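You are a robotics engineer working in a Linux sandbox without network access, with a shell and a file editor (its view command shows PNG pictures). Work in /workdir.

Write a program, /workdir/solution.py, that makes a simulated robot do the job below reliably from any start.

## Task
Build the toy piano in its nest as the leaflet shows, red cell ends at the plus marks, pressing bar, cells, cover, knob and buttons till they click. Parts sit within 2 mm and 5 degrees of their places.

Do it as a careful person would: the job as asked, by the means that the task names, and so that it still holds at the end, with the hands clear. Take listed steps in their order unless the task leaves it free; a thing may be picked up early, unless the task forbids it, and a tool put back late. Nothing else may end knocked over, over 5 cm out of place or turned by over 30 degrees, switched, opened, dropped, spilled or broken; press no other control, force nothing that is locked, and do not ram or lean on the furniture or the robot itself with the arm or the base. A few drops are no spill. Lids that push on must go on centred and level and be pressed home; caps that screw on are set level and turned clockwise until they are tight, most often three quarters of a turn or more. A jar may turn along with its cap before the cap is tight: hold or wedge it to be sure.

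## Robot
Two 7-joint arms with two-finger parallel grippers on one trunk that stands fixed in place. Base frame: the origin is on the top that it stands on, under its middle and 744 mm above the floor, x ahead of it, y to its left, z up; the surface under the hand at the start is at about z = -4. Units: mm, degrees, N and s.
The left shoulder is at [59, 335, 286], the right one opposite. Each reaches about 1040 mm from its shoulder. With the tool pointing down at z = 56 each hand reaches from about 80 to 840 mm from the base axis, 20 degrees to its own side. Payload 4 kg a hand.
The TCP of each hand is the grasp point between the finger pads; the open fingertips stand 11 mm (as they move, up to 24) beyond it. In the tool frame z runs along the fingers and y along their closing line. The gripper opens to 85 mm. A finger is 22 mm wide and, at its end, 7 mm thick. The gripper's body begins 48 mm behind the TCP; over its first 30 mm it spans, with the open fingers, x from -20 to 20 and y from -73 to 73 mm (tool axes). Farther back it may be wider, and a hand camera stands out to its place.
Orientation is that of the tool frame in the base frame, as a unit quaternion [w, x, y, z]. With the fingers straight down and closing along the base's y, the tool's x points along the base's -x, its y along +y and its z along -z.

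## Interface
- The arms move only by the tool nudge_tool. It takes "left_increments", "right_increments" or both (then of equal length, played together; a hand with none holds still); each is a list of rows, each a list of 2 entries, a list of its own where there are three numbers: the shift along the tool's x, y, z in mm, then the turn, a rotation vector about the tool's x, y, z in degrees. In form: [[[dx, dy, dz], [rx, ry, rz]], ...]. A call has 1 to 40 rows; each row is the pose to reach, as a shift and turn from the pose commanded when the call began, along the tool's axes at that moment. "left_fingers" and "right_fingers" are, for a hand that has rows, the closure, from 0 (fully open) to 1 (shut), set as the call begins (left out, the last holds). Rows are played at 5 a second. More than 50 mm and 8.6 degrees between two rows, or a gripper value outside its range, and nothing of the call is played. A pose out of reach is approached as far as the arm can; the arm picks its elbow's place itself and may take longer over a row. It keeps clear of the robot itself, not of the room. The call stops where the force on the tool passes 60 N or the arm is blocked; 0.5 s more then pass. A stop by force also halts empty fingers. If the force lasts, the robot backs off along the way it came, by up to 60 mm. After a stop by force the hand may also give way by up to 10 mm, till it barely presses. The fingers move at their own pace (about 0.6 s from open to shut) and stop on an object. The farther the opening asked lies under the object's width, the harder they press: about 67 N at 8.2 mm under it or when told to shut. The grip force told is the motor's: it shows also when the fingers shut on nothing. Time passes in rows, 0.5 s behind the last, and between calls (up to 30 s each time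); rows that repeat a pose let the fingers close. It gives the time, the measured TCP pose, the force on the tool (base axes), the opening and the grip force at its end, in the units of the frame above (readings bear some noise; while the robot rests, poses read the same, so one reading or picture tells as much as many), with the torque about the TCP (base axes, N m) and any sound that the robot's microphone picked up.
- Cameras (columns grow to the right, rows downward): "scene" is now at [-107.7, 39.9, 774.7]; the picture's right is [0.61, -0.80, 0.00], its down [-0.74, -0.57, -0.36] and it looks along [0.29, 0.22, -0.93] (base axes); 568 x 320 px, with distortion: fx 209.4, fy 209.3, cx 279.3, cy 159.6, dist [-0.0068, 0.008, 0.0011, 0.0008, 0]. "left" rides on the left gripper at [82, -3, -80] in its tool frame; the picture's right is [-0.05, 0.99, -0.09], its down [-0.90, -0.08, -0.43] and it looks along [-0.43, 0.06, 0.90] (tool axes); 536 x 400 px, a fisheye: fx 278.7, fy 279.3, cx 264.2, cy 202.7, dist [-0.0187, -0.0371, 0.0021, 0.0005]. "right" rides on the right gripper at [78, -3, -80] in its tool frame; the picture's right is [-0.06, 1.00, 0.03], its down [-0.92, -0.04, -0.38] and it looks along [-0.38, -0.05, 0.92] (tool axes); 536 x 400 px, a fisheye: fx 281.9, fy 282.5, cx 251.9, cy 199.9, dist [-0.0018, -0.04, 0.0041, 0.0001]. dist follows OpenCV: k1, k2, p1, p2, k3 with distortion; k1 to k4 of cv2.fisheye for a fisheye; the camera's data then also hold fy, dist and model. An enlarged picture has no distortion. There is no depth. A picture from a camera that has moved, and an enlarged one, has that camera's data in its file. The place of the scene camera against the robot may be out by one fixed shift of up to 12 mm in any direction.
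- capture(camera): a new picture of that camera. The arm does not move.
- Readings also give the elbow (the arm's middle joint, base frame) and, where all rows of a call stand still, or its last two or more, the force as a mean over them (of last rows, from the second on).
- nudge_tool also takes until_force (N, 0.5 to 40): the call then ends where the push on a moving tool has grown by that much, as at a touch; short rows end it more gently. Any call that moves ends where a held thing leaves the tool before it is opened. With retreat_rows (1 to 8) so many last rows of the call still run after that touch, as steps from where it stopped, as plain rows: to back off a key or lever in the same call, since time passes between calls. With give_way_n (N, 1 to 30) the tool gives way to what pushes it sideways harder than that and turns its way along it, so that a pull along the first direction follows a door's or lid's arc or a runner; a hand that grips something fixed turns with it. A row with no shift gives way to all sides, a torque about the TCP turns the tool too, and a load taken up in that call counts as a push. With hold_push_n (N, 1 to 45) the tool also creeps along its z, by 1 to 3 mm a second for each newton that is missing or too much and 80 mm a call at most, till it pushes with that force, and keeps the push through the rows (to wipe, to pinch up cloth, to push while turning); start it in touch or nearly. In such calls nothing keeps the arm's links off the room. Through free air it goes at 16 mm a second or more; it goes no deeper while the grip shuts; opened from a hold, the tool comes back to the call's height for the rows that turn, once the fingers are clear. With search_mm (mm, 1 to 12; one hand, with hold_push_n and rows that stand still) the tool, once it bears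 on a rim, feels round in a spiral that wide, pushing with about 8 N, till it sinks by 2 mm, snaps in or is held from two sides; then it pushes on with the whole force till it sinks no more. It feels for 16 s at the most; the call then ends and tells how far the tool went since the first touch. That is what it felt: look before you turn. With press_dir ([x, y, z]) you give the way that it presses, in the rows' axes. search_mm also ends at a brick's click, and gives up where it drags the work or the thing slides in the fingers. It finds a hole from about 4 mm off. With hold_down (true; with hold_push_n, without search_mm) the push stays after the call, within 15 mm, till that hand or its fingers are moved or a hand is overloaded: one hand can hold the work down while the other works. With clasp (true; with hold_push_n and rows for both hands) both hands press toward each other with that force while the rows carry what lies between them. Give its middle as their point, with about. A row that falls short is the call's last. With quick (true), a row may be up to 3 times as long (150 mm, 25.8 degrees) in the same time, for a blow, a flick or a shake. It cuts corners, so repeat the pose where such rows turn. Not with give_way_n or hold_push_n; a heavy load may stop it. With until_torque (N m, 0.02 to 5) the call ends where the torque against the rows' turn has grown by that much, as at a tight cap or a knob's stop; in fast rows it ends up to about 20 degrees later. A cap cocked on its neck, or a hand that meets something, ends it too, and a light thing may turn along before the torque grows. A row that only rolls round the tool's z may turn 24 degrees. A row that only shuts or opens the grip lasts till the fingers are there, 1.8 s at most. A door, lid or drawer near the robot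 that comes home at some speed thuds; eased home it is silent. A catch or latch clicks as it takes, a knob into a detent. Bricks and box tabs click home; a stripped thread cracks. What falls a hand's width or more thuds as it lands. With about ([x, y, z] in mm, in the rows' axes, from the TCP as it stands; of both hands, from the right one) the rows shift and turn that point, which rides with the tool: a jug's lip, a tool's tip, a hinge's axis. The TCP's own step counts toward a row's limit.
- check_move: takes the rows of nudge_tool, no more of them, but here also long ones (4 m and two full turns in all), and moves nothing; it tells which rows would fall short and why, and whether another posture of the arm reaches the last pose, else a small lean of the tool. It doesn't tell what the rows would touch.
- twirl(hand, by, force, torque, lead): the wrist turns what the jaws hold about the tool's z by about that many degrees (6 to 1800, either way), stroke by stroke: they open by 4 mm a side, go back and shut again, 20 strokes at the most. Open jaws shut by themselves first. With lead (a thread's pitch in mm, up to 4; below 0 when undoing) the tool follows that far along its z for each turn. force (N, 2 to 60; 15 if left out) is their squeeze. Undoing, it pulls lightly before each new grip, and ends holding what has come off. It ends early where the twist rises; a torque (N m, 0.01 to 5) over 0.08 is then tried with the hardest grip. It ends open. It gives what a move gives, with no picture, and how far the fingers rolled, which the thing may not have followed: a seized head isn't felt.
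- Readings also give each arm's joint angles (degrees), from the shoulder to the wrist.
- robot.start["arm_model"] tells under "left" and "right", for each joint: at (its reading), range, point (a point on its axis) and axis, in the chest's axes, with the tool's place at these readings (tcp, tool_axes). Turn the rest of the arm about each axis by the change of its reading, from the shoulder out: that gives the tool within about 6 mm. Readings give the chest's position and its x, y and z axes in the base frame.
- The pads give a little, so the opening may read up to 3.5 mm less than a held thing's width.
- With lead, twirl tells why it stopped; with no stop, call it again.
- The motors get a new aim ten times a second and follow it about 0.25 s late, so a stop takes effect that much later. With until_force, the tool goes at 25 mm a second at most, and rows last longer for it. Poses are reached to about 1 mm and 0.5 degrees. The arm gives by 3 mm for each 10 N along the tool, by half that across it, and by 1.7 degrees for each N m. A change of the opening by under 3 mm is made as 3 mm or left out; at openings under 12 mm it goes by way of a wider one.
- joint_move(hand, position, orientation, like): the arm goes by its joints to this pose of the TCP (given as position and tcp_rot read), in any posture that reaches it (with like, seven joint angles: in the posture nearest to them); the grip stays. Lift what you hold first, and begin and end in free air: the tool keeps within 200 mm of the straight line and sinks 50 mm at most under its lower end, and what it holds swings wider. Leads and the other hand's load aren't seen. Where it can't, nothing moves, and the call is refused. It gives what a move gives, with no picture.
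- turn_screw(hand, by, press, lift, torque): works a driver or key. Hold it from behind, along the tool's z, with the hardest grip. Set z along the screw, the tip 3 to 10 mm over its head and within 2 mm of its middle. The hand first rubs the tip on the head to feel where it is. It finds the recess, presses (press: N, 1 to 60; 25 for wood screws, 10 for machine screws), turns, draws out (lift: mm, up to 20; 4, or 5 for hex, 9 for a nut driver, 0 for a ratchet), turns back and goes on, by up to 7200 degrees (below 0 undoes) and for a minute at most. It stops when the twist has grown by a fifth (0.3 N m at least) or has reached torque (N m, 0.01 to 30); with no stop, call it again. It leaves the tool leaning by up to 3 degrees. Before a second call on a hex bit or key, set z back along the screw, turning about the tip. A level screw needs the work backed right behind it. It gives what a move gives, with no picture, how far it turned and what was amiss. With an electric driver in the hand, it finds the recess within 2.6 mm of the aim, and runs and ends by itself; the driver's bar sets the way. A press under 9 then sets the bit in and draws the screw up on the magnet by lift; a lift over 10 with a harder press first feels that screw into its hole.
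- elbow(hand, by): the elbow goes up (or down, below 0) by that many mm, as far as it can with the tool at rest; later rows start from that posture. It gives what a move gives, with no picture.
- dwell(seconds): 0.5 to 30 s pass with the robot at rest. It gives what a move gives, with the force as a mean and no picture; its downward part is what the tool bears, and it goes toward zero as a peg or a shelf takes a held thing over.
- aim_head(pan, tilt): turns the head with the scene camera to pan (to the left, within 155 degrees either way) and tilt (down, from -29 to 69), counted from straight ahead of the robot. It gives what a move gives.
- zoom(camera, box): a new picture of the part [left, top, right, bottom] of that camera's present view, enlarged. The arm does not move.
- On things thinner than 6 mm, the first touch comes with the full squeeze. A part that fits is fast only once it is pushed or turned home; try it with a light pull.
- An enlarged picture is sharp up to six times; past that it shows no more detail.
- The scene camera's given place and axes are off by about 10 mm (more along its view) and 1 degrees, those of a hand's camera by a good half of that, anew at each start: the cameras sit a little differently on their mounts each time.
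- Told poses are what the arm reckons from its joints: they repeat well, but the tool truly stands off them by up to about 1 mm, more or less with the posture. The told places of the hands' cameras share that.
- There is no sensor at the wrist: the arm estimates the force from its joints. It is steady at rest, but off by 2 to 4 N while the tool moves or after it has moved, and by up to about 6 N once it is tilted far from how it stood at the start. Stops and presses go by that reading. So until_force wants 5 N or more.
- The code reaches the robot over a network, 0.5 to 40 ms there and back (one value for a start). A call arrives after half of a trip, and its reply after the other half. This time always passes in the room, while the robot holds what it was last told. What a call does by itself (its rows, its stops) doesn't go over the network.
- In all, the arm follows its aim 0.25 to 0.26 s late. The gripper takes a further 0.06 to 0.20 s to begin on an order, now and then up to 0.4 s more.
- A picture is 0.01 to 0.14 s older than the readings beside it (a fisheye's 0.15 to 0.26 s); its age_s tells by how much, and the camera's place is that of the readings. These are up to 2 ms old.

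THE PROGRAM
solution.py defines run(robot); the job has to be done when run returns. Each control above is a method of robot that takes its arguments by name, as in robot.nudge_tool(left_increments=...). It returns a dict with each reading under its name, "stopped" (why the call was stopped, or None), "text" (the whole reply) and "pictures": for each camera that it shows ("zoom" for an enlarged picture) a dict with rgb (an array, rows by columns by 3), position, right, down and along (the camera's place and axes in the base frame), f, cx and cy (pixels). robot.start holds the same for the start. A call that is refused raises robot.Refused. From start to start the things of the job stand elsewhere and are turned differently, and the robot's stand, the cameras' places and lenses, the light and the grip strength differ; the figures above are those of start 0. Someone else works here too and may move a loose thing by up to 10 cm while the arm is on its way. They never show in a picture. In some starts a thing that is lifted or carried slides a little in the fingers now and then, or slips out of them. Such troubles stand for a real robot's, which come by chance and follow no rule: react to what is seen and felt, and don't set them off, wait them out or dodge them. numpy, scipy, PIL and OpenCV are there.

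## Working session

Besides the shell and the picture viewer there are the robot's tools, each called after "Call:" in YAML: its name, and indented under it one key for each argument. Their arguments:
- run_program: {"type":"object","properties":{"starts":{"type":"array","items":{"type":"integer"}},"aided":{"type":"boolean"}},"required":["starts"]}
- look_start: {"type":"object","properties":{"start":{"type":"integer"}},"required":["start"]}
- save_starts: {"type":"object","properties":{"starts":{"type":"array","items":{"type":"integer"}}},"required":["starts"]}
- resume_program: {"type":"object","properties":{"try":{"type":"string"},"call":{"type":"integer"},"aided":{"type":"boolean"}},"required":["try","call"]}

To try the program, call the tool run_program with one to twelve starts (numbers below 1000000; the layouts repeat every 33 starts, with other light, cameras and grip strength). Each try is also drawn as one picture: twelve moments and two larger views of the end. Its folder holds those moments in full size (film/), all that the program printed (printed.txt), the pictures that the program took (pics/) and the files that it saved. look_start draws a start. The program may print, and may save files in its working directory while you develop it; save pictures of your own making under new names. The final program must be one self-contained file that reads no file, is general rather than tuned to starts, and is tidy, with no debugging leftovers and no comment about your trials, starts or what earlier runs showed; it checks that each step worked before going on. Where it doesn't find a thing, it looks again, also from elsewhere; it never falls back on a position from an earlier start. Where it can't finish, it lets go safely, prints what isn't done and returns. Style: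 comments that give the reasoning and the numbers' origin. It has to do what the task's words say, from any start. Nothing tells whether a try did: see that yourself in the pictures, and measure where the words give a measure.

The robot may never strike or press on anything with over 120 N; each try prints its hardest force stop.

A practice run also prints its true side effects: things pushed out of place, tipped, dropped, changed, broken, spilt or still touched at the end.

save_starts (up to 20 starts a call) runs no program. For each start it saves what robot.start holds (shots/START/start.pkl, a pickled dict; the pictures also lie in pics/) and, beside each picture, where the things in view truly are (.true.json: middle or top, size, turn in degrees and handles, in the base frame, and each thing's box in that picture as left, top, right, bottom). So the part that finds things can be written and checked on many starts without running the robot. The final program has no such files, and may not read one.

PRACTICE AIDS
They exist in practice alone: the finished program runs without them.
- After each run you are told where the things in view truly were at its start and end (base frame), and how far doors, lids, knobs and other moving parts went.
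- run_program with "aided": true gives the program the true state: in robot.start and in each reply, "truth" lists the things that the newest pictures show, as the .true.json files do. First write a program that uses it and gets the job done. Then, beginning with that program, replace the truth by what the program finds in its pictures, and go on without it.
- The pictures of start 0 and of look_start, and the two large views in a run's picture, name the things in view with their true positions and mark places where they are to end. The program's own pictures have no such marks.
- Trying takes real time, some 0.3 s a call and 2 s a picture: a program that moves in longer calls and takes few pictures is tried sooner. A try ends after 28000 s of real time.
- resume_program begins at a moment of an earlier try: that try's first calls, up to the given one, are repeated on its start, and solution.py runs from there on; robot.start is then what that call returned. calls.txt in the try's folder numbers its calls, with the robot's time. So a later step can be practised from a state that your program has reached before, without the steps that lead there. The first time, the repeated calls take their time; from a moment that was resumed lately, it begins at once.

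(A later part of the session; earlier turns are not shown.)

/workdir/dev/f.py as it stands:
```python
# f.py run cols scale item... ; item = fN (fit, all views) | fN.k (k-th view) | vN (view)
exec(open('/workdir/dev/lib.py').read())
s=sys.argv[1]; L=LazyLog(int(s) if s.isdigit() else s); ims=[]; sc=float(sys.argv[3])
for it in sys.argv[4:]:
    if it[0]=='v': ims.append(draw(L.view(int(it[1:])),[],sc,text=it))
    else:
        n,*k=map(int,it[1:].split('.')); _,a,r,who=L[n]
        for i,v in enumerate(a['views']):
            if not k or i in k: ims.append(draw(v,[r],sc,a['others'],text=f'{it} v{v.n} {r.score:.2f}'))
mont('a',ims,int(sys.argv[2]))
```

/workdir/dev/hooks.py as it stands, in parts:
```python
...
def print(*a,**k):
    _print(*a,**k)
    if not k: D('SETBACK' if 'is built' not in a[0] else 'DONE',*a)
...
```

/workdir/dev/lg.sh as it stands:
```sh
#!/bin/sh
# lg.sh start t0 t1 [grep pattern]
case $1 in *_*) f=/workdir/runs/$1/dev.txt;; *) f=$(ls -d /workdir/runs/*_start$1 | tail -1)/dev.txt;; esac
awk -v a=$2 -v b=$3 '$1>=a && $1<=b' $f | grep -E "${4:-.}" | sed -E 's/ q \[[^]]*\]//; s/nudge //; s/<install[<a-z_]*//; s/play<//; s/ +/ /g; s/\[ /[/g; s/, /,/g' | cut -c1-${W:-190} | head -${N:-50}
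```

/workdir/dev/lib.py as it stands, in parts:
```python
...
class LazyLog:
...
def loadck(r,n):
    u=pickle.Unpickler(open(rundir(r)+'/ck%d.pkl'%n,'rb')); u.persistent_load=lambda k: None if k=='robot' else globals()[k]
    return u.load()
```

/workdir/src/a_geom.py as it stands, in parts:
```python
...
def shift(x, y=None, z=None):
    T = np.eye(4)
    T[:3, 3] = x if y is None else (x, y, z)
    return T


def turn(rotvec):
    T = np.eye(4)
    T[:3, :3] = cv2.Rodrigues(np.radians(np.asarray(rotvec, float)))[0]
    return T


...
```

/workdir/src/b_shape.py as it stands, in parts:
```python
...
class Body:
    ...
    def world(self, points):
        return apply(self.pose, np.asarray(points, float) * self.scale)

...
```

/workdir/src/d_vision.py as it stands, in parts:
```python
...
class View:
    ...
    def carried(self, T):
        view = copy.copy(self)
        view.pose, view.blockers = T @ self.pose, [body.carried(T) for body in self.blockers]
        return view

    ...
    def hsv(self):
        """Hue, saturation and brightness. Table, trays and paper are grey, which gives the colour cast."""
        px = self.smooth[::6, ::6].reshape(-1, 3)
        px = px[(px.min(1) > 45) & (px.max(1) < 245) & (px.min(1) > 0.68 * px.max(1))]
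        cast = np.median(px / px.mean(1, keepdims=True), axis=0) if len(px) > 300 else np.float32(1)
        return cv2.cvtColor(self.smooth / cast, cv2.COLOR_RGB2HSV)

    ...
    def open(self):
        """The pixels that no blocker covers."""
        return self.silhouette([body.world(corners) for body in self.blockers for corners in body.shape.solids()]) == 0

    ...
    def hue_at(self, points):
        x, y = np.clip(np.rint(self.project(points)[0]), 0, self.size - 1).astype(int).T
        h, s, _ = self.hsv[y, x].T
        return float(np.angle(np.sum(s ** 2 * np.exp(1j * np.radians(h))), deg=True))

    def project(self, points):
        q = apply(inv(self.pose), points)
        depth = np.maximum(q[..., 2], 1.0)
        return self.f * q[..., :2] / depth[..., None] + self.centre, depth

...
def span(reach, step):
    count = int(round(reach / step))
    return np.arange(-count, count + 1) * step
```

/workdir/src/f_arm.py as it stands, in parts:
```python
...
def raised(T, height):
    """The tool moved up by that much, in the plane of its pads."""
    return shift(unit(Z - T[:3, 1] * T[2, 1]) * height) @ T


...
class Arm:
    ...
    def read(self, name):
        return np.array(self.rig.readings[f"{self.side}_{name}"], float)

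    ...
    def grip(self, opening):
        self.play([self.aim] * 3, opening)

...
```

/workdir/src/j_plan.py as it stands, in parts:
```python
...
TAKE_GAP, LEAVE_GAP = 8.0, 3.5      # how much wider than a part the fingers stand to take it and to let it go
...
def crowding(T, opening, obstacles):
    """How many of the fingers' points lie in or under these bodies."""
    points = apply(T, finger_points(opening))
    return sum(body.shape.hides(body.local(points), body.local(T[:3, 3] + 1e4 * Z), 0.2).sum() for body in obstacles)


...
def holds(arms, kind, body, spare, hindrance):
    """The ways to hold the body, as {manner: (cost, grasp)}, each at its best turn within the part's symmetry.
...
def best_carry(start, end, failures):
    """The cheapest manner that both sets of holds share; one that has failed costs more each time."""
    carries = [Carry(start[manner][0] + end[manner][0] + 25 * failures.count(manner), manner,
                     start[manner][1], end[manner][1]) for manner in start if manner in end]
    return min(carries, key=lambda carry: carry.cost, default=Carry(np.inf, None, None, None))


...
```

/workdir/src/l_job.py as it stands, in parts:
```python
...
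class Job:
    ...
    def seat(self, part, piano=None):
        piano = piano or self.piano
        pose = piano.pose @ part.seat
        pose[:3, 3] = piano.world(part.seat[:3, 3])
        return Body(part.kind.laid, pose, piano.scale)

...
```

Call:
run_program:
  starts: [25,14,21,30,27,29,31,32,33,3]
  aided: true

```text
start 25: the program ran to its end; ended at 912 s after 401 calls; force stops 0; side effects: none; picture: runs/017_start25/film.png
truly, at the start (base frame, mm): contact board middle [386.0, 377.0, 8.0], turned -71.0 degrees; dome strip middle [437.0, 388.0, 9.0], turned -82.0 degrees; red piano key middle [15.0, 494.0, 0.0], turned 149.0 degrees; orange piano key middle [204.0, 652.0, 4.0], turned 78.0 degrees; yellow piano key middle [233.0, 781.0, 4.0], turned 109.0 degrees; green piano key middle [354.0, 767.0, 4.0], turned -161.0 degrees; teal piano key middle [360.0, 661.0, 4.0], turned -102.0 degrees; blue piano key middle [339.0, 605.0, 4.0], turned 76.0 degrees; purple piano key middle [483.0, 712.0, 0.0], turned -140.0 degrees; pink piano key middle [239.0, 722.0, 4.0], turned 72.0 degrees; large speaker middle [543.0, 112.0, -1.0], turned 82.0 degrees; key bar middle [491.0, 388.0, 11.0], turned 98.0 degrees; dry cell middle [375.0, 175.0, 10.0], turned -89.0 degrees; dry cell middle [415.0, 85.0, 6.0], turned 103.0 degrees; dry cell middle [367.0, -95.0, 0.0], turned -88.0 degrees; piano cover middle [235.0, 44.0, 16.0], turned -73.0 degrees
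truly, at the end (base frame, mm): contact board middle [386.0, 377.0, 8.0], turned -72.0 degrees; dome strip middle [437.0, 388.0, 9.0], turned -82.0 degrees; red piano key middle [15.0, 494.0, 0.0], turned 149.0 degrees; orange piano key middle [204.0, 652.0, 4.0], turned 78.0 degrees; yellow piano key middle [233.0, 781.0, 4.0], turned 109.0 degrees; green piano key middle [354.0, 767.0, 4.0], turned -161.0 degrees; teal piano key middle [360.0, 661.0, 4.0], turned -102.0 degrees; blue piano key middle [339.0, 605.0, 4.0], turned 76.0 degrees; purple piano key middle [483.0, 712.0, 0.0], turned -140.0 degrees; pink piano key middle [239.0, 722.0, 4.0], turned 72.0 degrees; large speaker middle [543.0, 112.0, -1.0], turned 82.0 degrees; key bar middle [491.0, 388.0, 11.0], turned 98.0 degrees; dry cell middle [375.0, 175.0, 10.0], turned -89.0 degrees; dry cell middle [415.0, 85.0, 6.0], turned 103.0 degrees; dry cell middle [367.0, -95.0, 0.0], turned -88.0 degrees; piano cover middle [235.0, 44.0, 16.0], turned -73.0 degrees
Stopped, as the contact board could not be fitted. Not fitted: contact board, dome strip, red key, orange key, yellow key, green key, teal key, blue key, purple key, pink key, key bar, speaker, cell 1, cell 2, cell 3, cover, purple knob, red button, yellow button, green button.

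start 14: the program ran to its end; ended at 1052 s after 599 calls; force stops 1, the hardest at 60 N; side effects: none; picture: runs/017_start14/film.png
truly, at the start (base frame, mm): contact board middle [434.0, 30.0, 12.0], turned 85.0 degrees; dome strip middle [484.0, 24.0, 13.0], turned -91.0 degrees; red piano key middle [425.0, 419.0, 8.0], turned -80.0 degrees; orange piano key middle [412.0, 463.0, 8.0], turned -102.0 degrees; yellow piano key middle [287.0, 344.0, 8.0], turned 76.0 degrees; green piano key middle [280.0, 477.0, 8.0], turned 99.0 degrees; teal piano key middle [287.0, 417.0, 8.0], turned -88.0 degrees; blue piano key middle [86.0, 189.0, 4.0], turned -45.0 degrees; purple piano key middle [327.0, 280.0, 8.0], turned -95.0 degrees; pink piano key middle [593.0, 304.0, 4.0], turned -133.0 degrees; large speaker middle [547.0, -240.0, 4.0], turned 63.0 degrees; key bar middle [549.0, 19.0, 10.0], turned 93.0 degrees; dry cell middle [417.0, -177.0, 10.0], turned 58.0 degrees; dry cell middle [346.0, -321.0, 10.0], turned 177.0 degrees; dry cell middle [376.0, -403.0, 9.0], turned 65.0 degrees; piano cover middle [226.0, -234.0, 20.0], turned 81.0 degrees
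truly, at the end (base frame, mm): contact board middle [252.0, 52.0, 11.0], turned 87.0 degrees; dome strip middle [253.0, 52.0, 16.0], turned -93.0 degrees; red piano key middle [284.0, 146.0, 27.0], turned -93.0 degrees; orange piano key middle [282.0, 119.0, 27.0], turned -93.0 degrees; yellow piano key middle [281.0, 92.0, 27.0], turned -93.0 degrees; green piano key middle [280.0, 65.0, 27.0], turned -93.0 degrees; teal piano key middle [278.0, 38.0, 27.0], turned -93.0 degrees; blue piano key middle [277.0, 11.0, 27.0], turned -93.0 degrees; purple piano key middle [276.0, -16.0, 27.0], turned -93.0 degrees; pink piano key middle [274.0, -43.0, 27.0], turned -92.0 degrees; large speaker middle [364.0, 141.0, 14.0], turned 63.0 degrees; key bar middle [322.0, 49.0, 37.0], turned -93.0 degrees; dry cell middle [360.0, 30.0, 19.0], turned -93.0 degrees; dry cell middle [363.0, 82.0, 19.0], turned -92.0 degrees; dry cell middle [358.0, -22.0, 20.0], turned -93.0 degrees; piano cover middle [341.0, 48.0, 46.0], turned -93.0 degrees
speaker: the fingers met something beside it
The piano is built.

start 21: the program ran to its end; ended at 1389 s after 740 calls; force stops 0; side effects: none; picture: runs/017_start21/film.png
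truly, at the start (base frame, mm): contact board middle [461.0, 130.0, 7.0], turned 81.0 degrees; dome strip middle [512.0, 128.0, 8.0], turned -96.0 degrees; red piano key middle [644.0, 442.0, 0.0], turned -170.0 degrees; orange piano key middle [359.0, 474.0, 3.0], turned -5.0 degrees; yellow piano key middle [594.0, 638.0, 0.0], turned -56.0 degrees; green piano key middle [533.0, 516.0, 3.0], turned 59.0 degrees; teal piano key middle [359.0, 346.0, 3.0], turned -111.0 degrees; blue piano key middle [691.0, 349.0, 0.0], turned -105.0 degrees; purple piano key middle [482.0, 375.0, 3.0], turned 104.0 degrees; pink piano key middle [189.0, 438.0, 0.0], turned -34.0 degrees; large speaker middle [427.0, -249.0, 5.0], turned 4.0 degrees; key bar middle [563.0, 105.0, 10.0], turned 88.0 degrees; dry cell middle [305.0, -71.0, 0.0], turned -94.0 degrees; dry cell middle [381.0, -187.0, 10.0], turned -100.0 degrees; dry cell middle [331.0, -365.0, 0.0], turned 146.0 degrees; piano cover middle [162.0, -142.0, 17.0], turned -100.0 degrees
truly, at the end (base frame, mm): contact board middle [276.0, 146.0, 7.0], turned 83.0 degrees; dome strip middle [276.0, 146.0, 13.0], turned 83.0 degrees; red piano key middle [316.0, 242.0, 24.0], turned -97.0 degrees; orange piano key middle [313.0, 213.0, 24.0], turned -96.0 degrees; yellow piano key middle [309.0, 185.0, 24.0], turned -97.0 degrees; green piano key middle [306.0, 157.0, 24.0], turned -97.0 degrees; teal piano key middle [302.0, 128.0, 24.0], turned -97.0 degrees; blue piano key middle [299.0, 100.0, 24.0], turned -97.0 degrees; purple piano key middle [296.0, 71.0, 24.0], turned -97.0 degrees; pink piano key middle [292.0, 42.0, 24.0], turned -97.0 degrees; large speaker middle [400.0, 230.0, 10.0], turned 166.0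 degrees; key bar middle [349.0, 137.0, 34.0], turned -97.0 degrees; dry cell middle [389.0, 114.0, 15.0], turned -97.0 degrees; dry cell middle [382.0, 59.0, 15.0], turned -97.0 degrees; piano cover middle [369.0, 134.0, 43.0], turned -97.0 degrees; volume knob middle [366.0, 38.0, 51.0], turned -165.0 degrees
dome strip: it slipped out of the fingers
orange key: it slipped out of the fingers
speaker: it slipped out of the fingers
The piano is built.

start 30: the program ran to its end; ended at 1818 s after 910 calls; force stops 0; side effects: none; picture: runs/017_start30/film.png
truly, at the start (base frame, mm): contact board middle [470.0, 140.0, 11.0], turned 76.0 degrees; dome strip middle [519.0, 137.0, 12.0], turned -97.0 degrees; red piano key middle [341.0, 510.0, 7.0], turned 21.0 degrees; orange piano key middle [370.0, 349.0, 7.0], turned 98.0 degrees; yellow piano key middle [506.0, 360.0, 7.0], turned 101.0 degrees; green piano key middle [457.0, 431.0, 7.0], turned 149.0 degrees; teal piano key middle [544.0, 671.0, 3.0], turned -64.0 degrees; blue piano key middle [734.0, 372.0, 3.0], turned -114.0 degrees; purple piano key middle [372.0, 434.0, 7.0], turned -83.0 degrees; pink piano key middle [202.0, 350.0, 3.0], turned -179.0 degrees; large speaker middle [583.0, -174.0, 3.0], turned -117.0 degrees; key bar middle [575.0, 121.0, 14.0], turned 87.0 degrees; dry cell middle [436.0, -26.0, 3.0], turned 60.0 degrees; dry cell middle [389.0, -176.0, 13.0], turned 99.0 degrees; dry cell middle [358.0, -297.0, 3.0], turned 102.0 degrees; piano cover middle [196.0, -132.0, 19.0], turned -76.0 degrees
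truly, at the end (base frame, mm): 
key bar: it has come to lie off its seat
key bar: it does not click
key bar: it is not where it was thought to be
key bar: the fingers met something beside it
key bar: it is not where it was thought to be
key bar: it is not where it was thought to be
key bar: it is not where it was thought to be
key bar: it is not where it was thought to be
key bar: it is not where it was thought to be
key bar: it is not where it was thought to be
key bar: it is not where it was thought to be
key bar: it is not where it was thought to be
key bar: it does not click
key bar: it slipped out of the fingers
Stopped, as the key bar could not be fitted. Not fitted: key bar, speaker, cell 1, cell 2, cell 3, cover, purple knob, red button, yellow button, green button.

start 27: the program ran to its end; ended at 1110 s after 646 calls; force stops 0; side effects: none; picture: runs/017_start27/film.png
truly, at the start (base frame, mm): contact board middle [469.0, 302.0, 8.0], turned 80.0 degrees; dome strip middle [523.0, 295.0, 9.0], turned -98.0 degrees; red piano key middle [326.0, 553.0, 4.0], turned -87.0 degrees; orange piano key middle [440.0, 650.0, 4.0], turned -125.0 degrees; yellow piano key middle [447.0, 591.0, 4.0], turned -111.0 degrees; green piano key middle [199.0, 420.0, 0.0], turned 150.0 degrees; teal piano key middle [193.0, 572.0, 0.0], turned -16.0 degrees; blue piano key middle [457.0, 829.0, 0.0], turned 84.0 degrees; purple piano key middle [594.0, 679.0, 0.0], turned -24.0 degrees; pink piano key middle [463.0, 520.0, 4.0], turned -93.0 degrees; large speaker middle [606.0, 17.0, -1.0], turned -108.0 degrees; key bar middle [564.0, 293.0, 11.0], turned 80.0 degrees; dry cell middle [357.0, 122.0, 0.0], turned 39.0 degrees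; dry cell middle [364.0, -28.0, 6.0], turned -61.0 degrees; dry cell middle [399.0, -146.0, 4.0], turned 61.0 degrees; piano cover middle [196.0, 20.0, 15.0], turned 113.0 degrees
truly, at the end (base frame, mm): contact board middle [300.0, 332.0, 6.0], turned 82.0 degrees; dome strip middle [300.0, 333.0, 12.0], turned -98.0 degrees; red piano key middle [340.0, 421.0, 22.0], turned -98.0 degrees; orange piano key middle [336.0, 394.0, 22.0], turned -99.0 degrees; yellow piano key middle [332.0, 368.0, 22.0], turned -98.0 degrees; green piano key middle [328.0, 342.0, 22.0], turned -98.0 degrees; teal piano key middle [324.0, 315.0, 22.0], turned -98.0 degrees; blue piano key middle [320.0, 289.0, 22.0], turned -99.0 degrees; purple piano key middle [317.0, 263.0, 22.0], turned -98.0 degrees; pink piano key middle [313.0, 237.0, 22.0], turned -98.0 degrees; large speaker middle [416.0, 407.0, 10.0], turned 140.0 degrees; key bar middle [367.0, 323.0, 32.0], turned -98.0 degrees; dry cell middle [403.0, 300.0, 14.0], turned -99.0 degrees; dry cell middle [411.0, 351.0, 15.0], turned -98.0 degrees; piano cover middle [386.0, 320.0, 40.0], turned -98.0 degrees; volume knob middle [381.0, 231.0, 47.0], turned 22.0 degrees
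green key: the fingers met something beside it
green key: the fingers met something beside it
green key: the hand met something above it
green key: the fingers met something beside it
green key: the fingers met something beside it
The piano is built.

start 29: the program ran to its end; ended at 742 s after 345 calls; force stops 0; side effects: none; picture: runs/017_start29/film.png
truly, at the start (base frame, mm): contact board middle [347.0, 436.0, 10.0], turned 96.0 degrees; dome strip middle [398.0, 450.0, 11.0], turned -79.0 degrees; red piano key middle [124.0, 646.0, 7.0], turned -63.0 degrees; orange piano key middle [-61.0, 610.0, 3.0], turned -158.0 degrees; yellow piano key middle [412.0, 766.0, 3.0], turned -33.0 degrees; green piano key middle [-27.0, 491.0, 3.0], turned 68.0 degrees; teal piano key middle [274.0, 701.0, 7.0], turned -105.0 degrees; blue piano key middle [117.0, 742.0, 7.0], turned 174.0 degrees; purple piano key middle [279.0, 772.0, 7.0], turned -87.0 degrees; pink piano key middle [243.0, 836.0, 7.0], turned 61.0 degrees; large speaker middle [600.0, 30.0, 2.0], turned 68.0 degrees; key bar middle [446.0, 449.0, 13.0], turned 111.0 degrees; dry cell middle [402.0, 209.0, 8.0], turned 149.0 degrees; dry cell middle [271.0, 78.0, 3.0], turned -58.0 degrees; dry cell middle [365.0, -63.0, 3.0], turned -144.0 degrees; piano cover middle [182.0, 88.0, 18.0], turned -75.0 degrees
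truly, at the end (base frame, mm): contact board middle [346.0, 435.0, 10.0], turned 97.0 degrees; dome strip middle [398.0, 450.0, 11.0], turned -79.0 degrees; red piano key middle [124.0, 646.0, 7.0], turned -63.0 degrees; orange piano key middle [-61.0, 610.0, 3.0], turned -158.0 degrees; yellow piano key middle [412.0, 766.0, 3.0], turned -33.0 degrees; green piano key middle [-27.0, 491.0, 3.0], turned 68.0 degrees; teal piano key middle [274.0, 701.0, 7.0], turned -105.0 degrees; blue piano key middle [117.0, 742.0, 7.0], turned 174.0 degrees; purple piano key middle [279.0, 772.0, 7.0], turned -87.0 degrees; pink piano key middle [243.0, 836.0, 7.0], turned 61.0 degrees; large speaker middle [600.0, 30.0, 2.0], turned 68.0 degrees; key bar middle [446.0, 449.0, 13.0], turned 111.0 degrees; dry cell middle [402.0, 209.0, 8.0], turned 149.0 degrees; dry cell middle [271.0, 78.0, 3.0], turned -58.0 degrees; dry cell middle [365.0, -63.0, 3.0], turned -144.0 degrees; piano cover middle [182.0, 88.0, 18.0], turned -75.0 degrees
contact board: joint_move was refused: it found no way there; nothing moved
Stopped, as the contact board could not be fitted. Not fitted: contact board, dome strip, red key, orange key, yellow key, green key, teal key, blue key, purple key, pink key, key bar, speaker, cell 1, cell 2, cell 3, cover, purple knob, red button, yellow button, green button.

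start 31: the program ran to its end; ended at 965 s after 575 calls; force stops 0; side effects: none; picture: runs/017_start31/film.png
truly, at the start (base frame, mm): contact board middle [464.0, 333.0, 13.0], turned 88.0 degrees; dome strip middle [508.0, 329.0, 14.0], turned -94.0 degrees; red piano key middle [54.0, 505.0, 6.0], turned 10.0 degrees; orange piano key middle [344.0, 619.0, 10.0], turned -83.0 degrees; yellow piano key middle [364.0, 828.0, 6.0], turned 74.0 degrees; green piano key middle [620.0, 703.0, 6.0], turned -34.0 degrees; teal piano key middle [314.0, 688.0, 10.0], turned 85.0 degrees; blue piano key middle [489.0, 730.0, 10.0], turned -168.0 degrees; purple piano key middle [632.0, 575.0, 6.0], turned 95.0 degrees; pink piano key middle [414.0, 574.0, 10.0], turned 82.0 degrees; large speaker middle [642.0, -96.0, 5.0], turned 98.0 degrees; key bar middle [570.0, 310.0, 11.0], turned 82.0 degrees; dry cell middle [377.0, 107.0, 11.0], turned -14.0 degrees; dry cell middle [382.0, 22.0, 15.0], turned -94.0 degrees; dry cell middle [351.0, -139.0, 6.0], turned 96.0 degrees; piano cover middle [223.0, 59.0, 22.0], turned 71.0 degrees
truly, at the end (base frame, mm): contact board middle [268.0, 346.0, 12.0], turned 86.0 degrees; dome strip middle [268.0, 346.0, 18.0], turned -94.0 degrees; red piano key middle [303.0, 439.0, 29.0], turned -94.0 degrees; orange piano key middle [301.0, 412.0, 29.0], turned -94.0 degrees; yellow piano key middle [299.0, 385.0, 29.0], turned -94.0 degrees; green piano key middle [297.0, 358.0, 29.0], turned -94.0 degrees; teal piano key middle [295.0, 331.0, 29.0], turned -94.0 degrees; blue piano key middle [292.0, 304.0, 29.0], turned -94.0 degrees; purple piano key middle [290.0, 277.0, 29.0], turned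 -94.0 degrees; pink piano key middle [289.0, 249.0, 29.0], turned -94.0 degrees; large speaker middle [383.0, 431.0, 16.0], turned 167.0 degrees; key bar middle [338.0, 341.0, 38.0], turned -94.0 degrees; dry cell middle [377.0, 321.0, 20.0], turned -94.0 degrees; dry cell middle [380.0, 373.0, 20.0], turned -94.0 degrees; piano cover middle [357.0, 340.0, 47.0], turned -94.0 degrees; volume knob middle [358.0, 248.0, 54.0], turned -8.0 degrees
yellow key: it does not lie as it was seen
cell 2: the fingers met something beside it
The piano is built.

start 32: the program ran to its end; ended at 1224 s after 723 calls; force stops 0; side effects: none; picture: runs/017_start32/film.png
truly, at the start (base frame, mm): contact board middle [440.0, 413.0, 11.0], turned 86.0 degrees; dome strip middle [488.0, 414.0, 12.0], turned -92.0 degrees; red piano key middle [455.0, 736.0, 8.0], turned 102.0 degrees; orange piano key middle [296.0, 673.0, 8.0], turned -117.0 degrees; yellow piano key middle [111.0, 676.0, 4.0], turned -21.0 degrees; green piano key middle [621.0, 687.0, 4.0], turned -66.0 degrees; teal piano key middle [302.0, 761.0, 8.0], turned -125.0 degrees; blue piano key middle [443.0, 653.0, 8.0], turned 87.0 degrees; purple piano key middle [445.0, 926.0, 4.0], turned -79.0 degrees; pink piano key middle [360.0, 806.0, 8.0], turned 70.0 degrees; large speaker middle [537.0, 98.0, 3.0], turned -31.0 degrees; key bar middle [542.0, 401.0, 14.0], turned 90.0 degrees; dry cell middle [389.0, 159.0, 10.0], turned -92.0 degrees; dry cell middle [355.0, 81.0, 14.0], turned -92.0 degrees; dry cell middle [352.0, -54.0, 10.0], turned 108.0 degrees; piano cover middle [142.0, 136.0, 21.0], turned -88.0 degrees
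truly, at the end (base frame, mm): contact board middle [243.0, 422.0, 11.0], turned -92.0 degrees; dome strip middle [243.0, 422.0, 17.0], turned 89.0 degrees; red piano key middle [275.0, 521.0, 28.0], turned -92.0 degrees; orange piano key middle [273.0, 492.0, 28.0], turned -92.0 degrees; yellow piano key middle [273.0, 464.0, 28.0], turned -92.0 degrees; green piano key middle [272.0, 435.0, 28.0], turned -92.0 degrees; teal piano key middle [272.0, 406.0, 28.0], turned -92.0 degrees; blue piano key middle [271.0, 378.0, 28.0], turned -92.0 degrees; purple piano key middle [270.0, 349.0, 28.0], turned -92.0 degrees; pink piano key middle [269.0, 320.0, 28.0], turned -92.0 degrees; large speaker middle [359.0, 516.0, 14.0], turned -79.0 degrees; key bar middle [317.0, 419.0, 38.0], turned -92.0 degrees; dry cell middle [360.0, 455.0, 19.0], turned -91.0 degrees; dry cell middle [359.0, 399.0, 19.0], turned -92.0 degrees; piano cover middle [338.0, 418.0, 47.0], turned -92.0 degrees; volume knob middle [343.0, 322.0, 55.0], turned 8.0 degrees
orange key: it does not lie as it was seen
cell 1: the fingers met something beside it
yellow button: it does not click
green button: it does not click
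The piano is built.

start 33: the program ran to its end; ended at 1167 s after 657 calls; force stops 0; side effects: none; picture: runs/017_start33/film.png
truly, at the start (base frame, mm): contact board middle [411.0, 283.0, 10.0], turned -85.0 degrees; dome strip middle [462.0, 286.0, 11.0], turned -83.0 degrees; red piano key middle [267.0, 573.0, 7.0], turned 45.0 degrees; orange piano key middle [419.0, 451.0, 3.0], turned -76.0 degrees; yellow piano key middle [467.0, 601.0, 3.0], turned -117.0 degrees; green piano key middle [315.0, 653.0, 7.0], turned 74.0 degrees; teal piano key middle [305.0, 613.0, 7.0], turned 66.0 degrees; blue piano key middle [135.0, 551.0, 7.0], turned -141.0 degrees; purple piano key middle [199.0, 712.0, 7.0], turned 73.0 degrees; pink piano key middle [164.0, 669.0, 7.0], turned 80.0 degrees; large speaker middle [388.0, -220.0, 2.0], turned 126.0 degrees; key bar middle [504.0, 278.0, 13.0], turned 99.0 degrees; dry cell middle [415.0, 117.0, 10.0], turned -86.0 degrees; dry cell middle [384.0, -27.0, 13.0], turned -82.0 degrees; dry cell middle [456.0, -150.0, 9.0], turned -25.0 degrees; piano cover middle [168.0, -31.0, 20.0], turned -73.0 degrees
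truly, at the end (base frame, mm): contact board middle [220.0, 259.0, 10.0], turned 97.0 degrees; dome strip middle [220.0, 259.0, 16.0], turned -83.0 degrees; red piano key middle [237.0, 361.0, 27.0], turned -84.0 degrees; orange piano key middle [240.0, 333.0, 27.0], turned -84.0 degrees; yellow piano key middle [244.0, 304.0, 27.0], turned -84.0 degrees; green piano key middle [246.0, 276.0, 27.0], turned -83.0 degrees; teal piano key middle [250.0, 248.0, 27.0], turned -84.0 degrees; blue piano key middle [253.0, 219.0, 27.0], turned -84.0 degrees; purple piano key middle [257.0, 190.0, 27.0], turned -83.0 degrees; pink piano key middle [260.0, 162.0, 27.0], turned -83.0 degrees; large speaker middle [322.0, 369.0, 14.0], turned 87.0 degrees; key bar middle [293.0, 267.0, 38.0], turned -84.0 degrees; dry cell middle [343.0, 199.0, 18.0], turned -83.0 degrees; dry cell middle [337.0, 253.0, 19.0], turned -83.0 degrees; dry cell middle [331.0, 308.0, 19.0], turned -84.0 degrees; piano cover middle [314.0, 269.0, 47.0], turned -83.0 degrees
yellow button: joint_move was refused: it found no way there; nothing moved
The piano is built.

start 3: the program ran to its end; ended at 1042 s after 604 calls; force stops 0; side effects: none; picture: runs/017_start3/film.png
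truly, at the start (base frame, mm): contact board middle [443.0, -94.0, 11.0], turned 100.0 degrees; dome strip middle [492.0, -82.0, 12.0], turned -79.0 degrees; red piano key middle [503.0, 311.0, 4.0], turned 1.0 degrees; orange piano key middle [323.0, 430.0, 4.0], turned -96.0 degrees; yellow piano key middle [374.0, 244.0, 8.0], turned 101.0 degrees; green piano key middle [232.0, 186.0, 8.0], turned 81.0 degrees; teal piano key middle [425.0, 151.0, 8.0], turned 49.0 degrees; blue piano key middle [555.0, 235.0, 4.0], turned 97.0 degrees; purple piano key middle [363.0, 324.0, 8.0], turned 64.0 degrees; pink piano key middle [316.0, 122.0, 8.0], turned -91.0 degrees; large speaker middle [646.0, -389.0, 3.0], turned -147.0 degrees; key bar middle [555.0, -75.0, 9.0], turned 97.0 degrees; dry cell middle [449.0, -302.0, 10.0], turned 108.0 degrees; dry cell middle [461.0, -433.0, 10.0], turned 19.0 degrees; dry cell middle [494.0, -515.0, 10.0], turned -152.0 degrees; piano cover middle [244.0, -470.0, 21.0], turned 114.0 degrees
truly, at the end (base frame, mm): contact board middle [252.0, -128.0, 11.0], turned -79.0 degrees; dome strip middle [252.0, -128.0, 17.0], turned 101.0 degrees; red piano key middle [261.0, -23.0, 28.0], turned -80.0 degrees; orange piano key middle [267.0, -51.0, 28.0], turned -80.0 degrees; yellow piano key middle [272.0, -80.0, 28.0], turned -79.0 degrees; green piano key middle [278.0, -108.0, 28.0], turned -79.0 degrees; teal piano key middle [283.0, -136.0, 28.0], turned -79.0 degrees; blue piano key middle [289.0, -164.0, 28.0], turned -79.0 degrees; purple piano key middle [294.0, -192.0, 28.0], turned -79.0 degrees; pink piano key middle [300.0, -220.0, 28.0], turned -80.0 degrees; large speaker middle [345.0, -9.0, 14.0], turned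 178.0 degrees; key bar middle [325.0, -113.0, 38.0], turned 101.0 degrees; dry cell middle [370.0, -124.0, 19.0], turned -79.0 degrees; dry cell middle [380.0, -178.0, 19.0], turned -79.0 degrees; dry cell middle [359.0, -69.0, 19.0], turned -79.0 degrees; piano cover middle [345.0, -110.0, 48.0], turned -79.0 degrees
cell 1: the fingers met something beside it
cell 3: the fingers met something beside it
The piano is built.
```

```bash
cd /workdir; for s in 25 29; do W=150 N=3 dev/lg.sh 017_start$s 0 900 "PLAN|TRY"; done; cat > dev/t8.py <<'EOF'
# t8.py run ck part : costs of the holds at start and seat
exec(open('/workdir/dev/lib.py').read())
job=loadck(sys.argv[1],int(sys.argv[2]))
for i in sys.argv[3:]:
  part=job.parts[int(i)]; kind=part.kind; body=part.body or job.table.sightings[part.looks][0]; print(part.name,body.middle,job.seat(part).middle)
  start=holds(job.arms,kind,body,TAKE_GAP,lambda T,o:12*np.sqrt(crowding(raised(T,1.5),o,[job.piano])))
  end=holds(job.arms,kind,job.seat(part).carried(shift(Z*kind.drop)),LEAVE_GAP,lambda T,o:40*np.sqrt(crowding(T,o,[job.piano])))
  for n,d in (('start',start),('end',end)): print(' ',n,' '.join('%s%d/%d:%d'%(m.arm.side[0],m.grip.place[0],m.tilt,c[0]) for m,c in sorted(d.items(),key=lambda x:x[1][0])[:40] if m.grip in kind.grips[:1]))
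  b=best_carry(start,end,[]); print('  direct',b.cost,b.manner and (b.manner.arm.side,b.manner.grip.place,b.manner.tilt))
EOF
for s in 25 29; do python dev/t8.py 017_start$s $(grep -m1 -o "ck[0-9]*" runs/017_start$s/dev.txt | tr -d ck) 0 1 10; done
```

```text
 132.7 TRY ck50 contact board 
 369.8 PLAN contact board [385.45 376.52 7.69] tilt 1 left Pinch [0. 0. 0.8] 22 90 0 0 
 395.6 TRY ck145 contact board astray
 124.2 TRY ck48 contact board 
 139.0 PLAN contact board [345.71 436.25 9.47] tilt 1 right Grip [14 0] 22 0 30 149 
 169.6 TRY ck68 contact board astray
contact board [346.11 435.89   9.44] [162.87 403.9    8.46]
  start l14/0:0 l14/10:2 l14/20:10 l14/-10:15 r14/30:25 l14/-20:30 l14/30:30 r14/40:43 r14/-20:44 l14/40:53 r14/50:65
  end r14/10:70 r14/20:80 r14/-10:98 r14/30:99 l14/40:128 l14/50:145
  direct 124.62711888666999 ('right', (14, 0), 30)
dome strip [398.92 452.53  10.27] [162.87 403.9   12.62]
  start l0/0:0 l0/10:2 l0/20:10 l0/-10:15 l0/30:24 l0/-20:30 r0/40:43 l0/40:47 r0/50:65 l0/50:74
  end r0/10:17 r0/20:29 r0/-10:37 r0/-20:49 l0/40:67 l0/50:90
  direct 114.90948097953907 ('left', (0, 0), 40)
key bar [447.15 450.35  12.44] [228.94 417.14  33.49]
  start l0/0:9 l0/10:10 l0/20:18 l0/-10:23 l0/30:30 l0/-20:38 l0/40:49 l0/50:80
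  end r0/20:13 r0/30:25 r0/-20:33 l0/30:39 r0/40:43 l0/40:61 r0/50:65 l0/50:87
  direct 69.79297249647186 ('left', (0, 0), 30)Traceback (most recent call last):
  File "/workdir/dev/t8.py", line 5, in <module>
    part=job.parts[int(i)]; kind=part.kind; body=part.body or job.table.sightings[part.looks][0]; print(part.name,body.middle,job.seat(part).middle)
                                                              ~~~~~~~~~~~~~~~~~~~~~~~~~~~~~~~^^^
IndexError: list index out of range
```

```bash
cd /workdir && W=140 N=8 dev/lg.sh 017_start25 0 370 "spot.*board|PARTS|FALLEN"; awk '$1>=139 && $1<=170' runs/017_start29/dev.txt | grep -E " c[0-9]|REF|SETB" | sed -E 's/nudge //; s/ +/ /g; s/, /,/g; s/F \[[^]]*\]//' | cut -c1-260; python dev/f.py 017_start25 3 0.8 v13 v14 v15; grep -B5 -A1 "REFUSED" runs/017_start33/dev.txt | sed -E 's/nudge //; s/ +/ /g; s/, /,/g; s/F \[[^]]*\]//' | cut -c1-300
```

```text
 132.7 PARTS ['contact board','dome strip','red key','orange key','yellow key','green key','teal key','blue key','purple key','pink key','ke
 238.2 spot 34 contact board 0.28[378 369]
 249.9 spot 36 contact board 0.34[380 378]
 369.8 FALLEN #68 contact board [52,51,50] sc 0.87 n 1474 [385.45 376.52 7.69] up [-0. 0.02 1. ] cpu 2 [([386.0,377.0,8.0],0)]
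 139.0 c52 r fly<travel<look_from 15 p [343.4,379.9,184.2]  o 85.2 0.0 q [70,62,13,29,-16,75,17] 
 143.9 c54 r fly<travel<take 9 p [345.8,444.9,76.8]  o 28.5 0.1 q [64,69,3,38,-25,50,45] 
 145.8 c55 r move<feel<take 7 {'until_force': 8} p [345.2,444.1,52.1]  o 28.5 0.0 q [64,70,2,40,-25,47,46] 
 147.4 c57 r move<feel<take 5 {'until_force': 8} p [346.0,444.9,40.8]  o 28.5 0.0 q [64,71,2,39,-26,46,46] 
 149.0 c58 r move<feel<take 5 {'until_force': 8} p [346.0,444.5,32.2]  o 28.5 0.0 q [64,72,1,40,-26,45,47] 
 150.5 c59 r grip<close_on<take 3 p [346.0,444.5,32.3]  o 20.5 31.7 q [64,72,1,40,-26,45,47] 
 154.0 c60 r fly<travel<insert 19 p [167.6,414.2,83.3]  o 20.5 32.5 q [77,55,1,68,-25,31,42] {'right hand out of reach,approached as far as the arm can': "row 15 (row 15: the arm would meet the robot's body; short by 6.0 mm and 0.0 degrees)"}
 155.5 c61 r move<change_posture<fly 5 p [167.1,414.7,142.8]  o 20.5 32.7 q [78,51,3,66,-23,38,39] 
 155.5 REFUSED joint_move was refused: it found no way there; nothing moved
 155.5 SETBACK contact board: joint_move was refused: it found no way there; nothing moved
 159.0 c62 r fly<travel<set_aside 15 p [345.2,445.3,82.5]  o 20.5 32.6 q [65,68,3,39,-24,49,45] 
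 161.5 c63 r move<feel<set_aside 10 {'until_force': 8} p [345.5,444.9,44.1]  o 20.5 32.5 q [64,71,2,40,-25,46,46] 
 164.2 c64 r move<feel<set_aside 11 {'until_force': 8} p [346.7,445.9,32.4]  o 20.5 32.2 q [64,72,1,39,-25,45,47] 
 165.9 c65 r grip<release<set_aside 3 p [346.8,445.7,32.2]  o 28.5 0.1 q [64,72,1,40,-25,45,47] 
 167.2 c66 r release<set_aside<put_down 4 p [346.3,444.6,51.9]  o 28.5 0.1 q [64,70,1,40,-24,46,46] 
 168.3 c67 r grip<release<let_go 3 p [346.4,444.8,50.8]  o 32.5 0.1 q [64,70,1,40,-24,46,46] 
 169.6 c68 r release<let_go<install 4 p [346.1,444.4,76.2]  o 32.5 0.5 q [64,69,2,39,-24,49,45] 
1028.0 c574 r move<feel<take 6 {'until_force': 8} p [504.9,104.6,28.6]  o 26.8 0.2 q [65,54,24,84,-6,32,-48] 
1029.4 c575 r grip<close_on<take 3 p [504.9,104.7,28.8]  o 18.4 19.8 q [65,54,24,84,-6,32,-48] 
1032.7 c576 r fly<travel<insert 14 p [432.5,173.2,117.3]  o 18.4 20.4 q [76,51,29,69,-7,58,-68] 
1035.1 c577 r fly<travel<insert 13 p [287.7,261.8,118.4]  o 18.4 19.8 q [89,62,34,46,-11,82,-104] {'right hand out of reach,approached as far as the arm can': 'row 9 (row 9: the arm would meet the other arm; short by 13.0 mm and 2.0 degrees)'}
1035.8 c578 r move<change_posture<fly 5 p [287.7,261.8,118.7]  o 18.4 19.8 q [89,62,34,46,-11,82,-104] {'right hand out of reach,approached as far as the arm can': 'row 1 (row 1: the arm would meet the other arm; short by 20.0 mm and 0.0 degrees)'}
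1035.8 REFUSED joint_move was refused: it found no way there; nothing moved
1035.8 SETBACK yellow button: joint_move was refused: it found no way there; nothing moved
```

View /workdir/v/a.png

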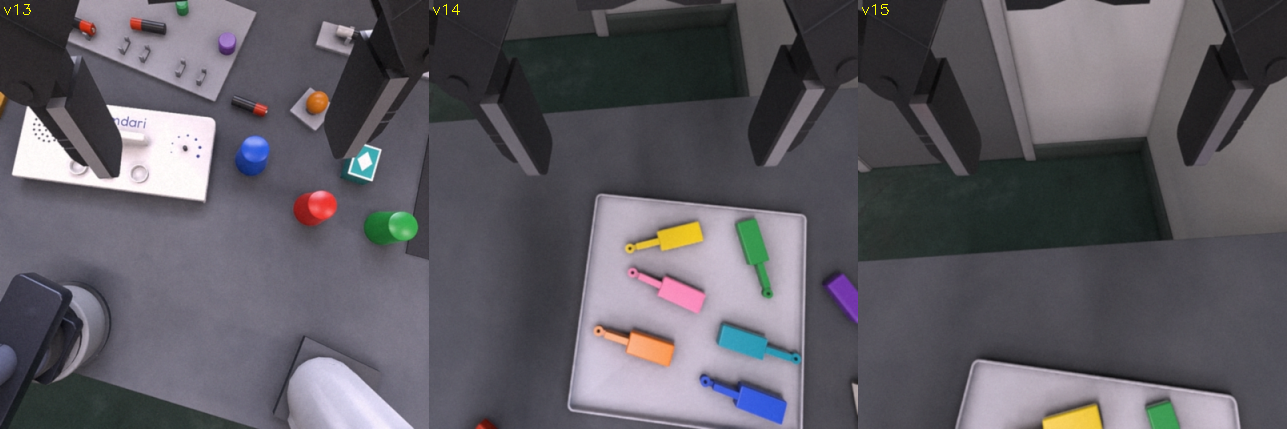

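```bash
cd /workdir && awk '$1<=1035' runs/017_start33/dev.txt | grep -E " c[0-9]+ (nudge|joint) l" | tail -3 | sed -E 's/nudge //; s/ +/ /g; s/, /,/g; s/F \[[^]]*\]//' | cut -c1-150; grep -h "out of reach" runs/01[67]*/dev.txt | grep -oE "(left|right) hand out of reach[^(]*\(row [0-9]+: [^;]*" | sed -E 's/ hand out.*\(row [0-9]+//' | sort | uniq -c; grep -c " joint " runs/01[67]*/dev.txt | sed 's/.*start//; s/.dev.txt//' | tr '\n' ' '; grep -h "fly<park" runs/01[67]*/dev.txt | grep -E "p \[[^]]*(30[89]|31[01])\.[0-9]\]" | sed -E 's/.*nudge (.).* q \[([^]]*)\].*/\1 \2/' | tr -d , | awk '{print $1, int($4/20)*20}' | sort -k1,1 -k2,2n | uniq -c | tr '\n' ';' | sed -E 's/ +/ /g'; python dev/f.py 017_start25 3 0.8 v17 v36 v52
```

```text
 721.6 c385 l fly<travel<look_from 20 p [305.6,-222.6,108.1]  o 85.2 0.2 q [94,52,43,75,-23,57,-55] 
 726.9 c387 l fly<park<travel 20 p [501.2,403.9,218.4]  o 85.2 0.0 q [36,32,63,98,-26,64,-45] 
 731.2 c388 l fly<park<travel 19 p [170.2,629.1,311.6]  o 85.2 0.1 q [11,14,98,105,-14,77,-52] 
      2 left: joint 1 at its end (1 is at the shoulder)
      1 left: joint 1, 6 at its end (1 is at the shoulder)
      1 left: joint 4 at its end (1 is at the shoulder)
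      1 left: the arm would meet the robot's body
      7 right: the arm would meet the other arm
      1 right: the arm would meet the robot's body
11:0 12:0 19:0 2:1 22:1 33:1 4:2 8:4 14:2 21:1 25:1 27:2 29:1 3:0 30:2 31:0 32:0 33:0  3 l -100; 1 l -80; 4 l -60; 3 l -40; 6 l -20; 18 l 0; 12 l 20; 20 l 40; 15 l 60; 16 l 80; 3 l 100; 3 r -60; 1 r -20; 13 r 0; 10 r 20; 33 r 40; 17 r 60; 22 r 80; 5 r 100;
```

View /workdir/v/a.png

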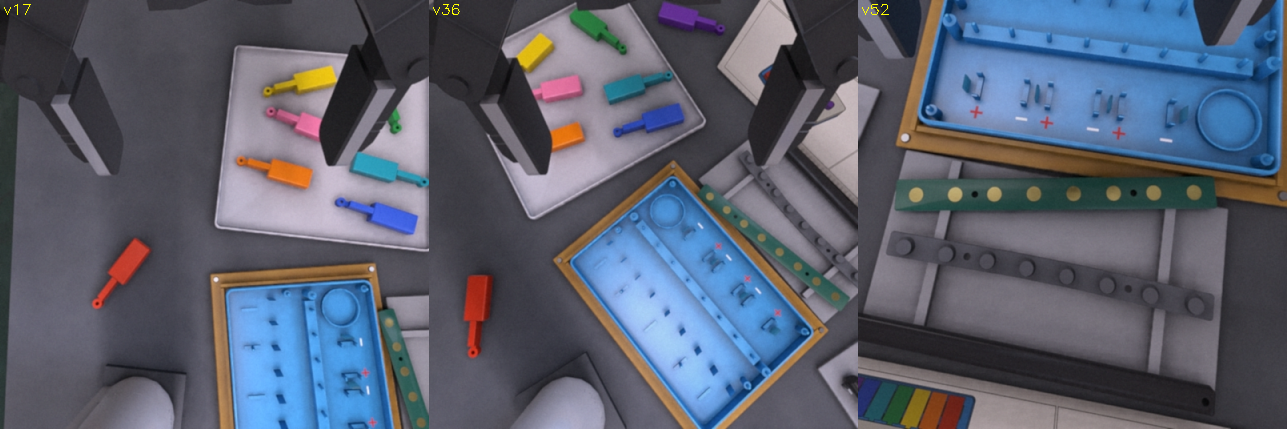

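```bash
cd /workdir && grep -E "would meet" runs/01[67]*/dev.txt | sed -E 's/runs.//; s/.dev.txt//; s/nudge //; s/ +/ /g; s/, /,/g; s/F \[[^]]*\]//; s/\{.(right|left) hand out[^(]*//; s/the arm would meet//' | cut -c1-200; cat > /tmp/m.py <<'EOF'
exec(open('/workdir/dev/lib.py').read())
for r in sorted(glob.glob('/workdir/runs/01[67]*')):
    L=LazyLog(r.split('/')[-1]); e=[i for i,e in enumerate(L.raw) if e[0]=='fit' and e[3].startswith('take')][0]; _,a,b,_=L[e]; v=a['views'][0]
    P=b.world([(x,y,1.6) for x in span(100,5) for y in (-8,8)]); x,y=np.clip(np.rint(v.project(P)[0]),0,535).astype(int).T
    print(r.split('t')[-1],'%.0f %.2f %.0f;'%(v.hue_at(P),*np.median(v.hsv[y,x,1:],0)),end=' ')
EOF
python /tmp/m.py
```

```text
016_start22: 807.0 c471 l fly<travel<take 13 p [189.4,-367.9,104.0]  o 16.6 0.1 q [64,65,-43,47,38,69,3] (row 9:  the robot's body; short by 12.0 mm and 5.0 degrees)"}
017_start27: 378.7 c205 r move<feel<take 5 {'until_force': 8} p [187.6,399.0,42.1]  o 15.6 0.0 q [82,67,3,42,-1,61,-21] (row 3:  the other arm; short by 4.0 mm and 0.0 degrees)'}
017_start27: 393.1 c213 r move<feel<take 7 {'until_force': 8} p [211.7,435.0,47.4]  o 32.4 0.1 q [82,65,5,50,-1,45,-21] (row 3:  the other arm; short by 5.0 mm and 2.0 degrees)'}
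017_start27: 405.1 c219 r move<feel<take 7 {'until_force': 8} p [190.5,393.3,71.5]  o 15.6 0.1 q [84,56,6,64,-2,38,-22] (row 1:  the other arm; short by 5.0 mm and 0.0 degrees)'}
017_start27: 417.5 c225 r move<feel<take 8 {'until_force': 8} p [187.7,397.2,41.3]  o 16.0 0.1 q [82,66,3,44,-1,58,-21] (row 5:  the other arm; short by 3.0 mm and 1.0 degrees)'}
017_start27: 431.9 c233 r move<feel<take 8 {'until_force': 8} p [211.6,434.6,47.4]  o 32.0 0.2 q [82,65,6,50,-2,44,-21] (row 3:  the other arm; short by 4.0 mm and 2.0 degrees)'}
017_start29: 154.0 c60 r fly<travel<insert 19 p [167.6,414.2,83.3]  o 20.5 32.5 q [77,55,1,68,-25,31,42] (row 15:  the robot's body; short by 6.0 mm and 0.0 degrees)"}
017_start33:1035.1 c577 r fly<travel<insert 13 p [287.7,261.8,118.4]  o 18.4 19.8 q [89,62,34,46,-11,82,-104] (row 9:  the other arm; short by 13.0 mm and 2.0 degrees)'}
017_start33:1035.8 c578 r move<change_posture<fly 5 p [287.7,261.8,118.7]  o 18.4 19.8 q [89,62,34,46,-11,82,-104] (row 1:  the other arm; short by 20.0 mm and 0.0 degrees)'}
11 147 0.45 145; 12 155 0.39 124; 19 147 0.40 113; 2 143 0.30 117; 22 151 0.42 93; 33 153 0.39 100; 4 147 0.42 124; 8 152 0.41 102; 14 158 0.44 122; 21 146 0.46 104; 25 162 0.49 69; 27 146 0.34 120; 29 159 0.48 95; 3 154 0.46 131; 30 154 0.43 97; 31 146 0.34 111; 32 161 0.45 104; 33 153 0.38 100; 
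```

```bash
cd /workdir && cat > /tmp/m.py <<'EOF'
exec(open('/workdir/dev/lib.py').read())
import re
job=loadck('017_start29',48); A={a.side[0]:a for a in job.arms}
def chain(a,q):
    s=a.sign; R=turn(Z*-s*q[0])@turn(Y*q[1])@turn(Z*s*q[2]); e=a.shoulder+R[:3,2]*a.upper; R=R@turn(Y*q[3]); w=e+R[:3,2]*a.fore
    R=R@turn(Z*s*q[4])@turn(Y*q[5])@turn(Z*(s*q[6]-180)); return np.array([a.shoulder*(1,1,0),a.shoulder,e,w,w+R[:3,2]*a.hand]),w+R[:3,2]*(a.hand-85)+R[:3,0]*80
def seg(P,i): return np.linspace(P[i],P[i+1],40)
out=[]
for r in sorted(glob.glob('/workdir/runs/01[67]*')):
    Q={}
    for l in open(r+'/dev.txt'):
        m=re.search(r'c\d+ (nudge|joint) (.) .* p (\[[^]]*\]).* q (\[[^]]*\])',l)
        if not m: continue
        Q[m[2]]=eval(m[4])
        if len(Q)<2: continue
        o='l' if m[2]=='r' else 'r'; (P,cam),(O,_)=chain(A[m[2]],Q[m[2]]),chain(A[o],Q[o])
        d=[np.linalg.norm(seg(P,i)[:,None]-seg(O,j),axis=2).min() for i in (2,3) for j in (0,1)]+[np.linalg.norm((cam-O[0])[:2])]
        if min(d)<135 or 'would meet' in l: out.append((min(d),r[-11:],'MEET' if 'would meet' in l else '',np.round(d),Q[o][:3],round(np.linalg.norm(P[-1]-eval(m[3])))))
seen={}
for o in sorted(out,key=lambda o:o[0]):
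    k=o[1:3]; seen[k]=seen.get(k,0)+1
    if seen[k]<=(2 if o[2] else 1): print(*o[1:])
print('fore-col fore-upper hand-col hand-upper cam-col', A['l'].shoulder, A['l'].upper,A['l'].fore,A['l'].hand)
EOF
python /tmp/m.py
```

```text
017_start33 MEET [192.  92. 172. 102. 277.] [11, 14, 98] 11
017_start33 MEET [192.  92. 172. 102. 277.] [11, 14, 98] 11
016_start22  [182. 170. 163. 168.  92.] [-24, 2, 49] 12
017_start33  [217. 100. 195. 119. 275.] [4, 27, 106] 12
016_start12  [158. 116. 120. 116. 103.] [-5, 2, 68] 9
017_start27  [129. 104. 115. 109. 203.] [-105, 4, -36] 7
017_start27 MEET [124. 104. 113. 108. 201.] [-105, 4, -36] 3
017_start27 MEET [124. 104. 112. 107. 203.] [-105, 4, -36] 9
017_start14  [151. 133. 126. 131. 111.] [-51, 2, 20] 10
016_start33  [159. 117. 165. 142. 271.] [-24, 2, 48] 9
/016_start2  [176. 122. 146. 141. 193.] [-24, 1, 48] 8
017_start29  [199. 157. 125. 127. 152.] [-64, 2, 7] 9
016_start11  [353. 206. 205. 205. 126.] [-70, 2, 1] 6
017_start29 MEET [172. 158. 127. 135. 156.] [-64, 2, 7] 9
017_start32  [148. 128. 166. 156. 279.] [-121, 6, -56] 17
016_start22 MEET [184. 140. 138. 139. 164.] [-48, 2, 24] 9
fore-col fore-upper hand-col hand-upper cam-col [ 60.  329.9 285.7] 420.81651583558363 314.40434157307686 309.5008562185248
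```

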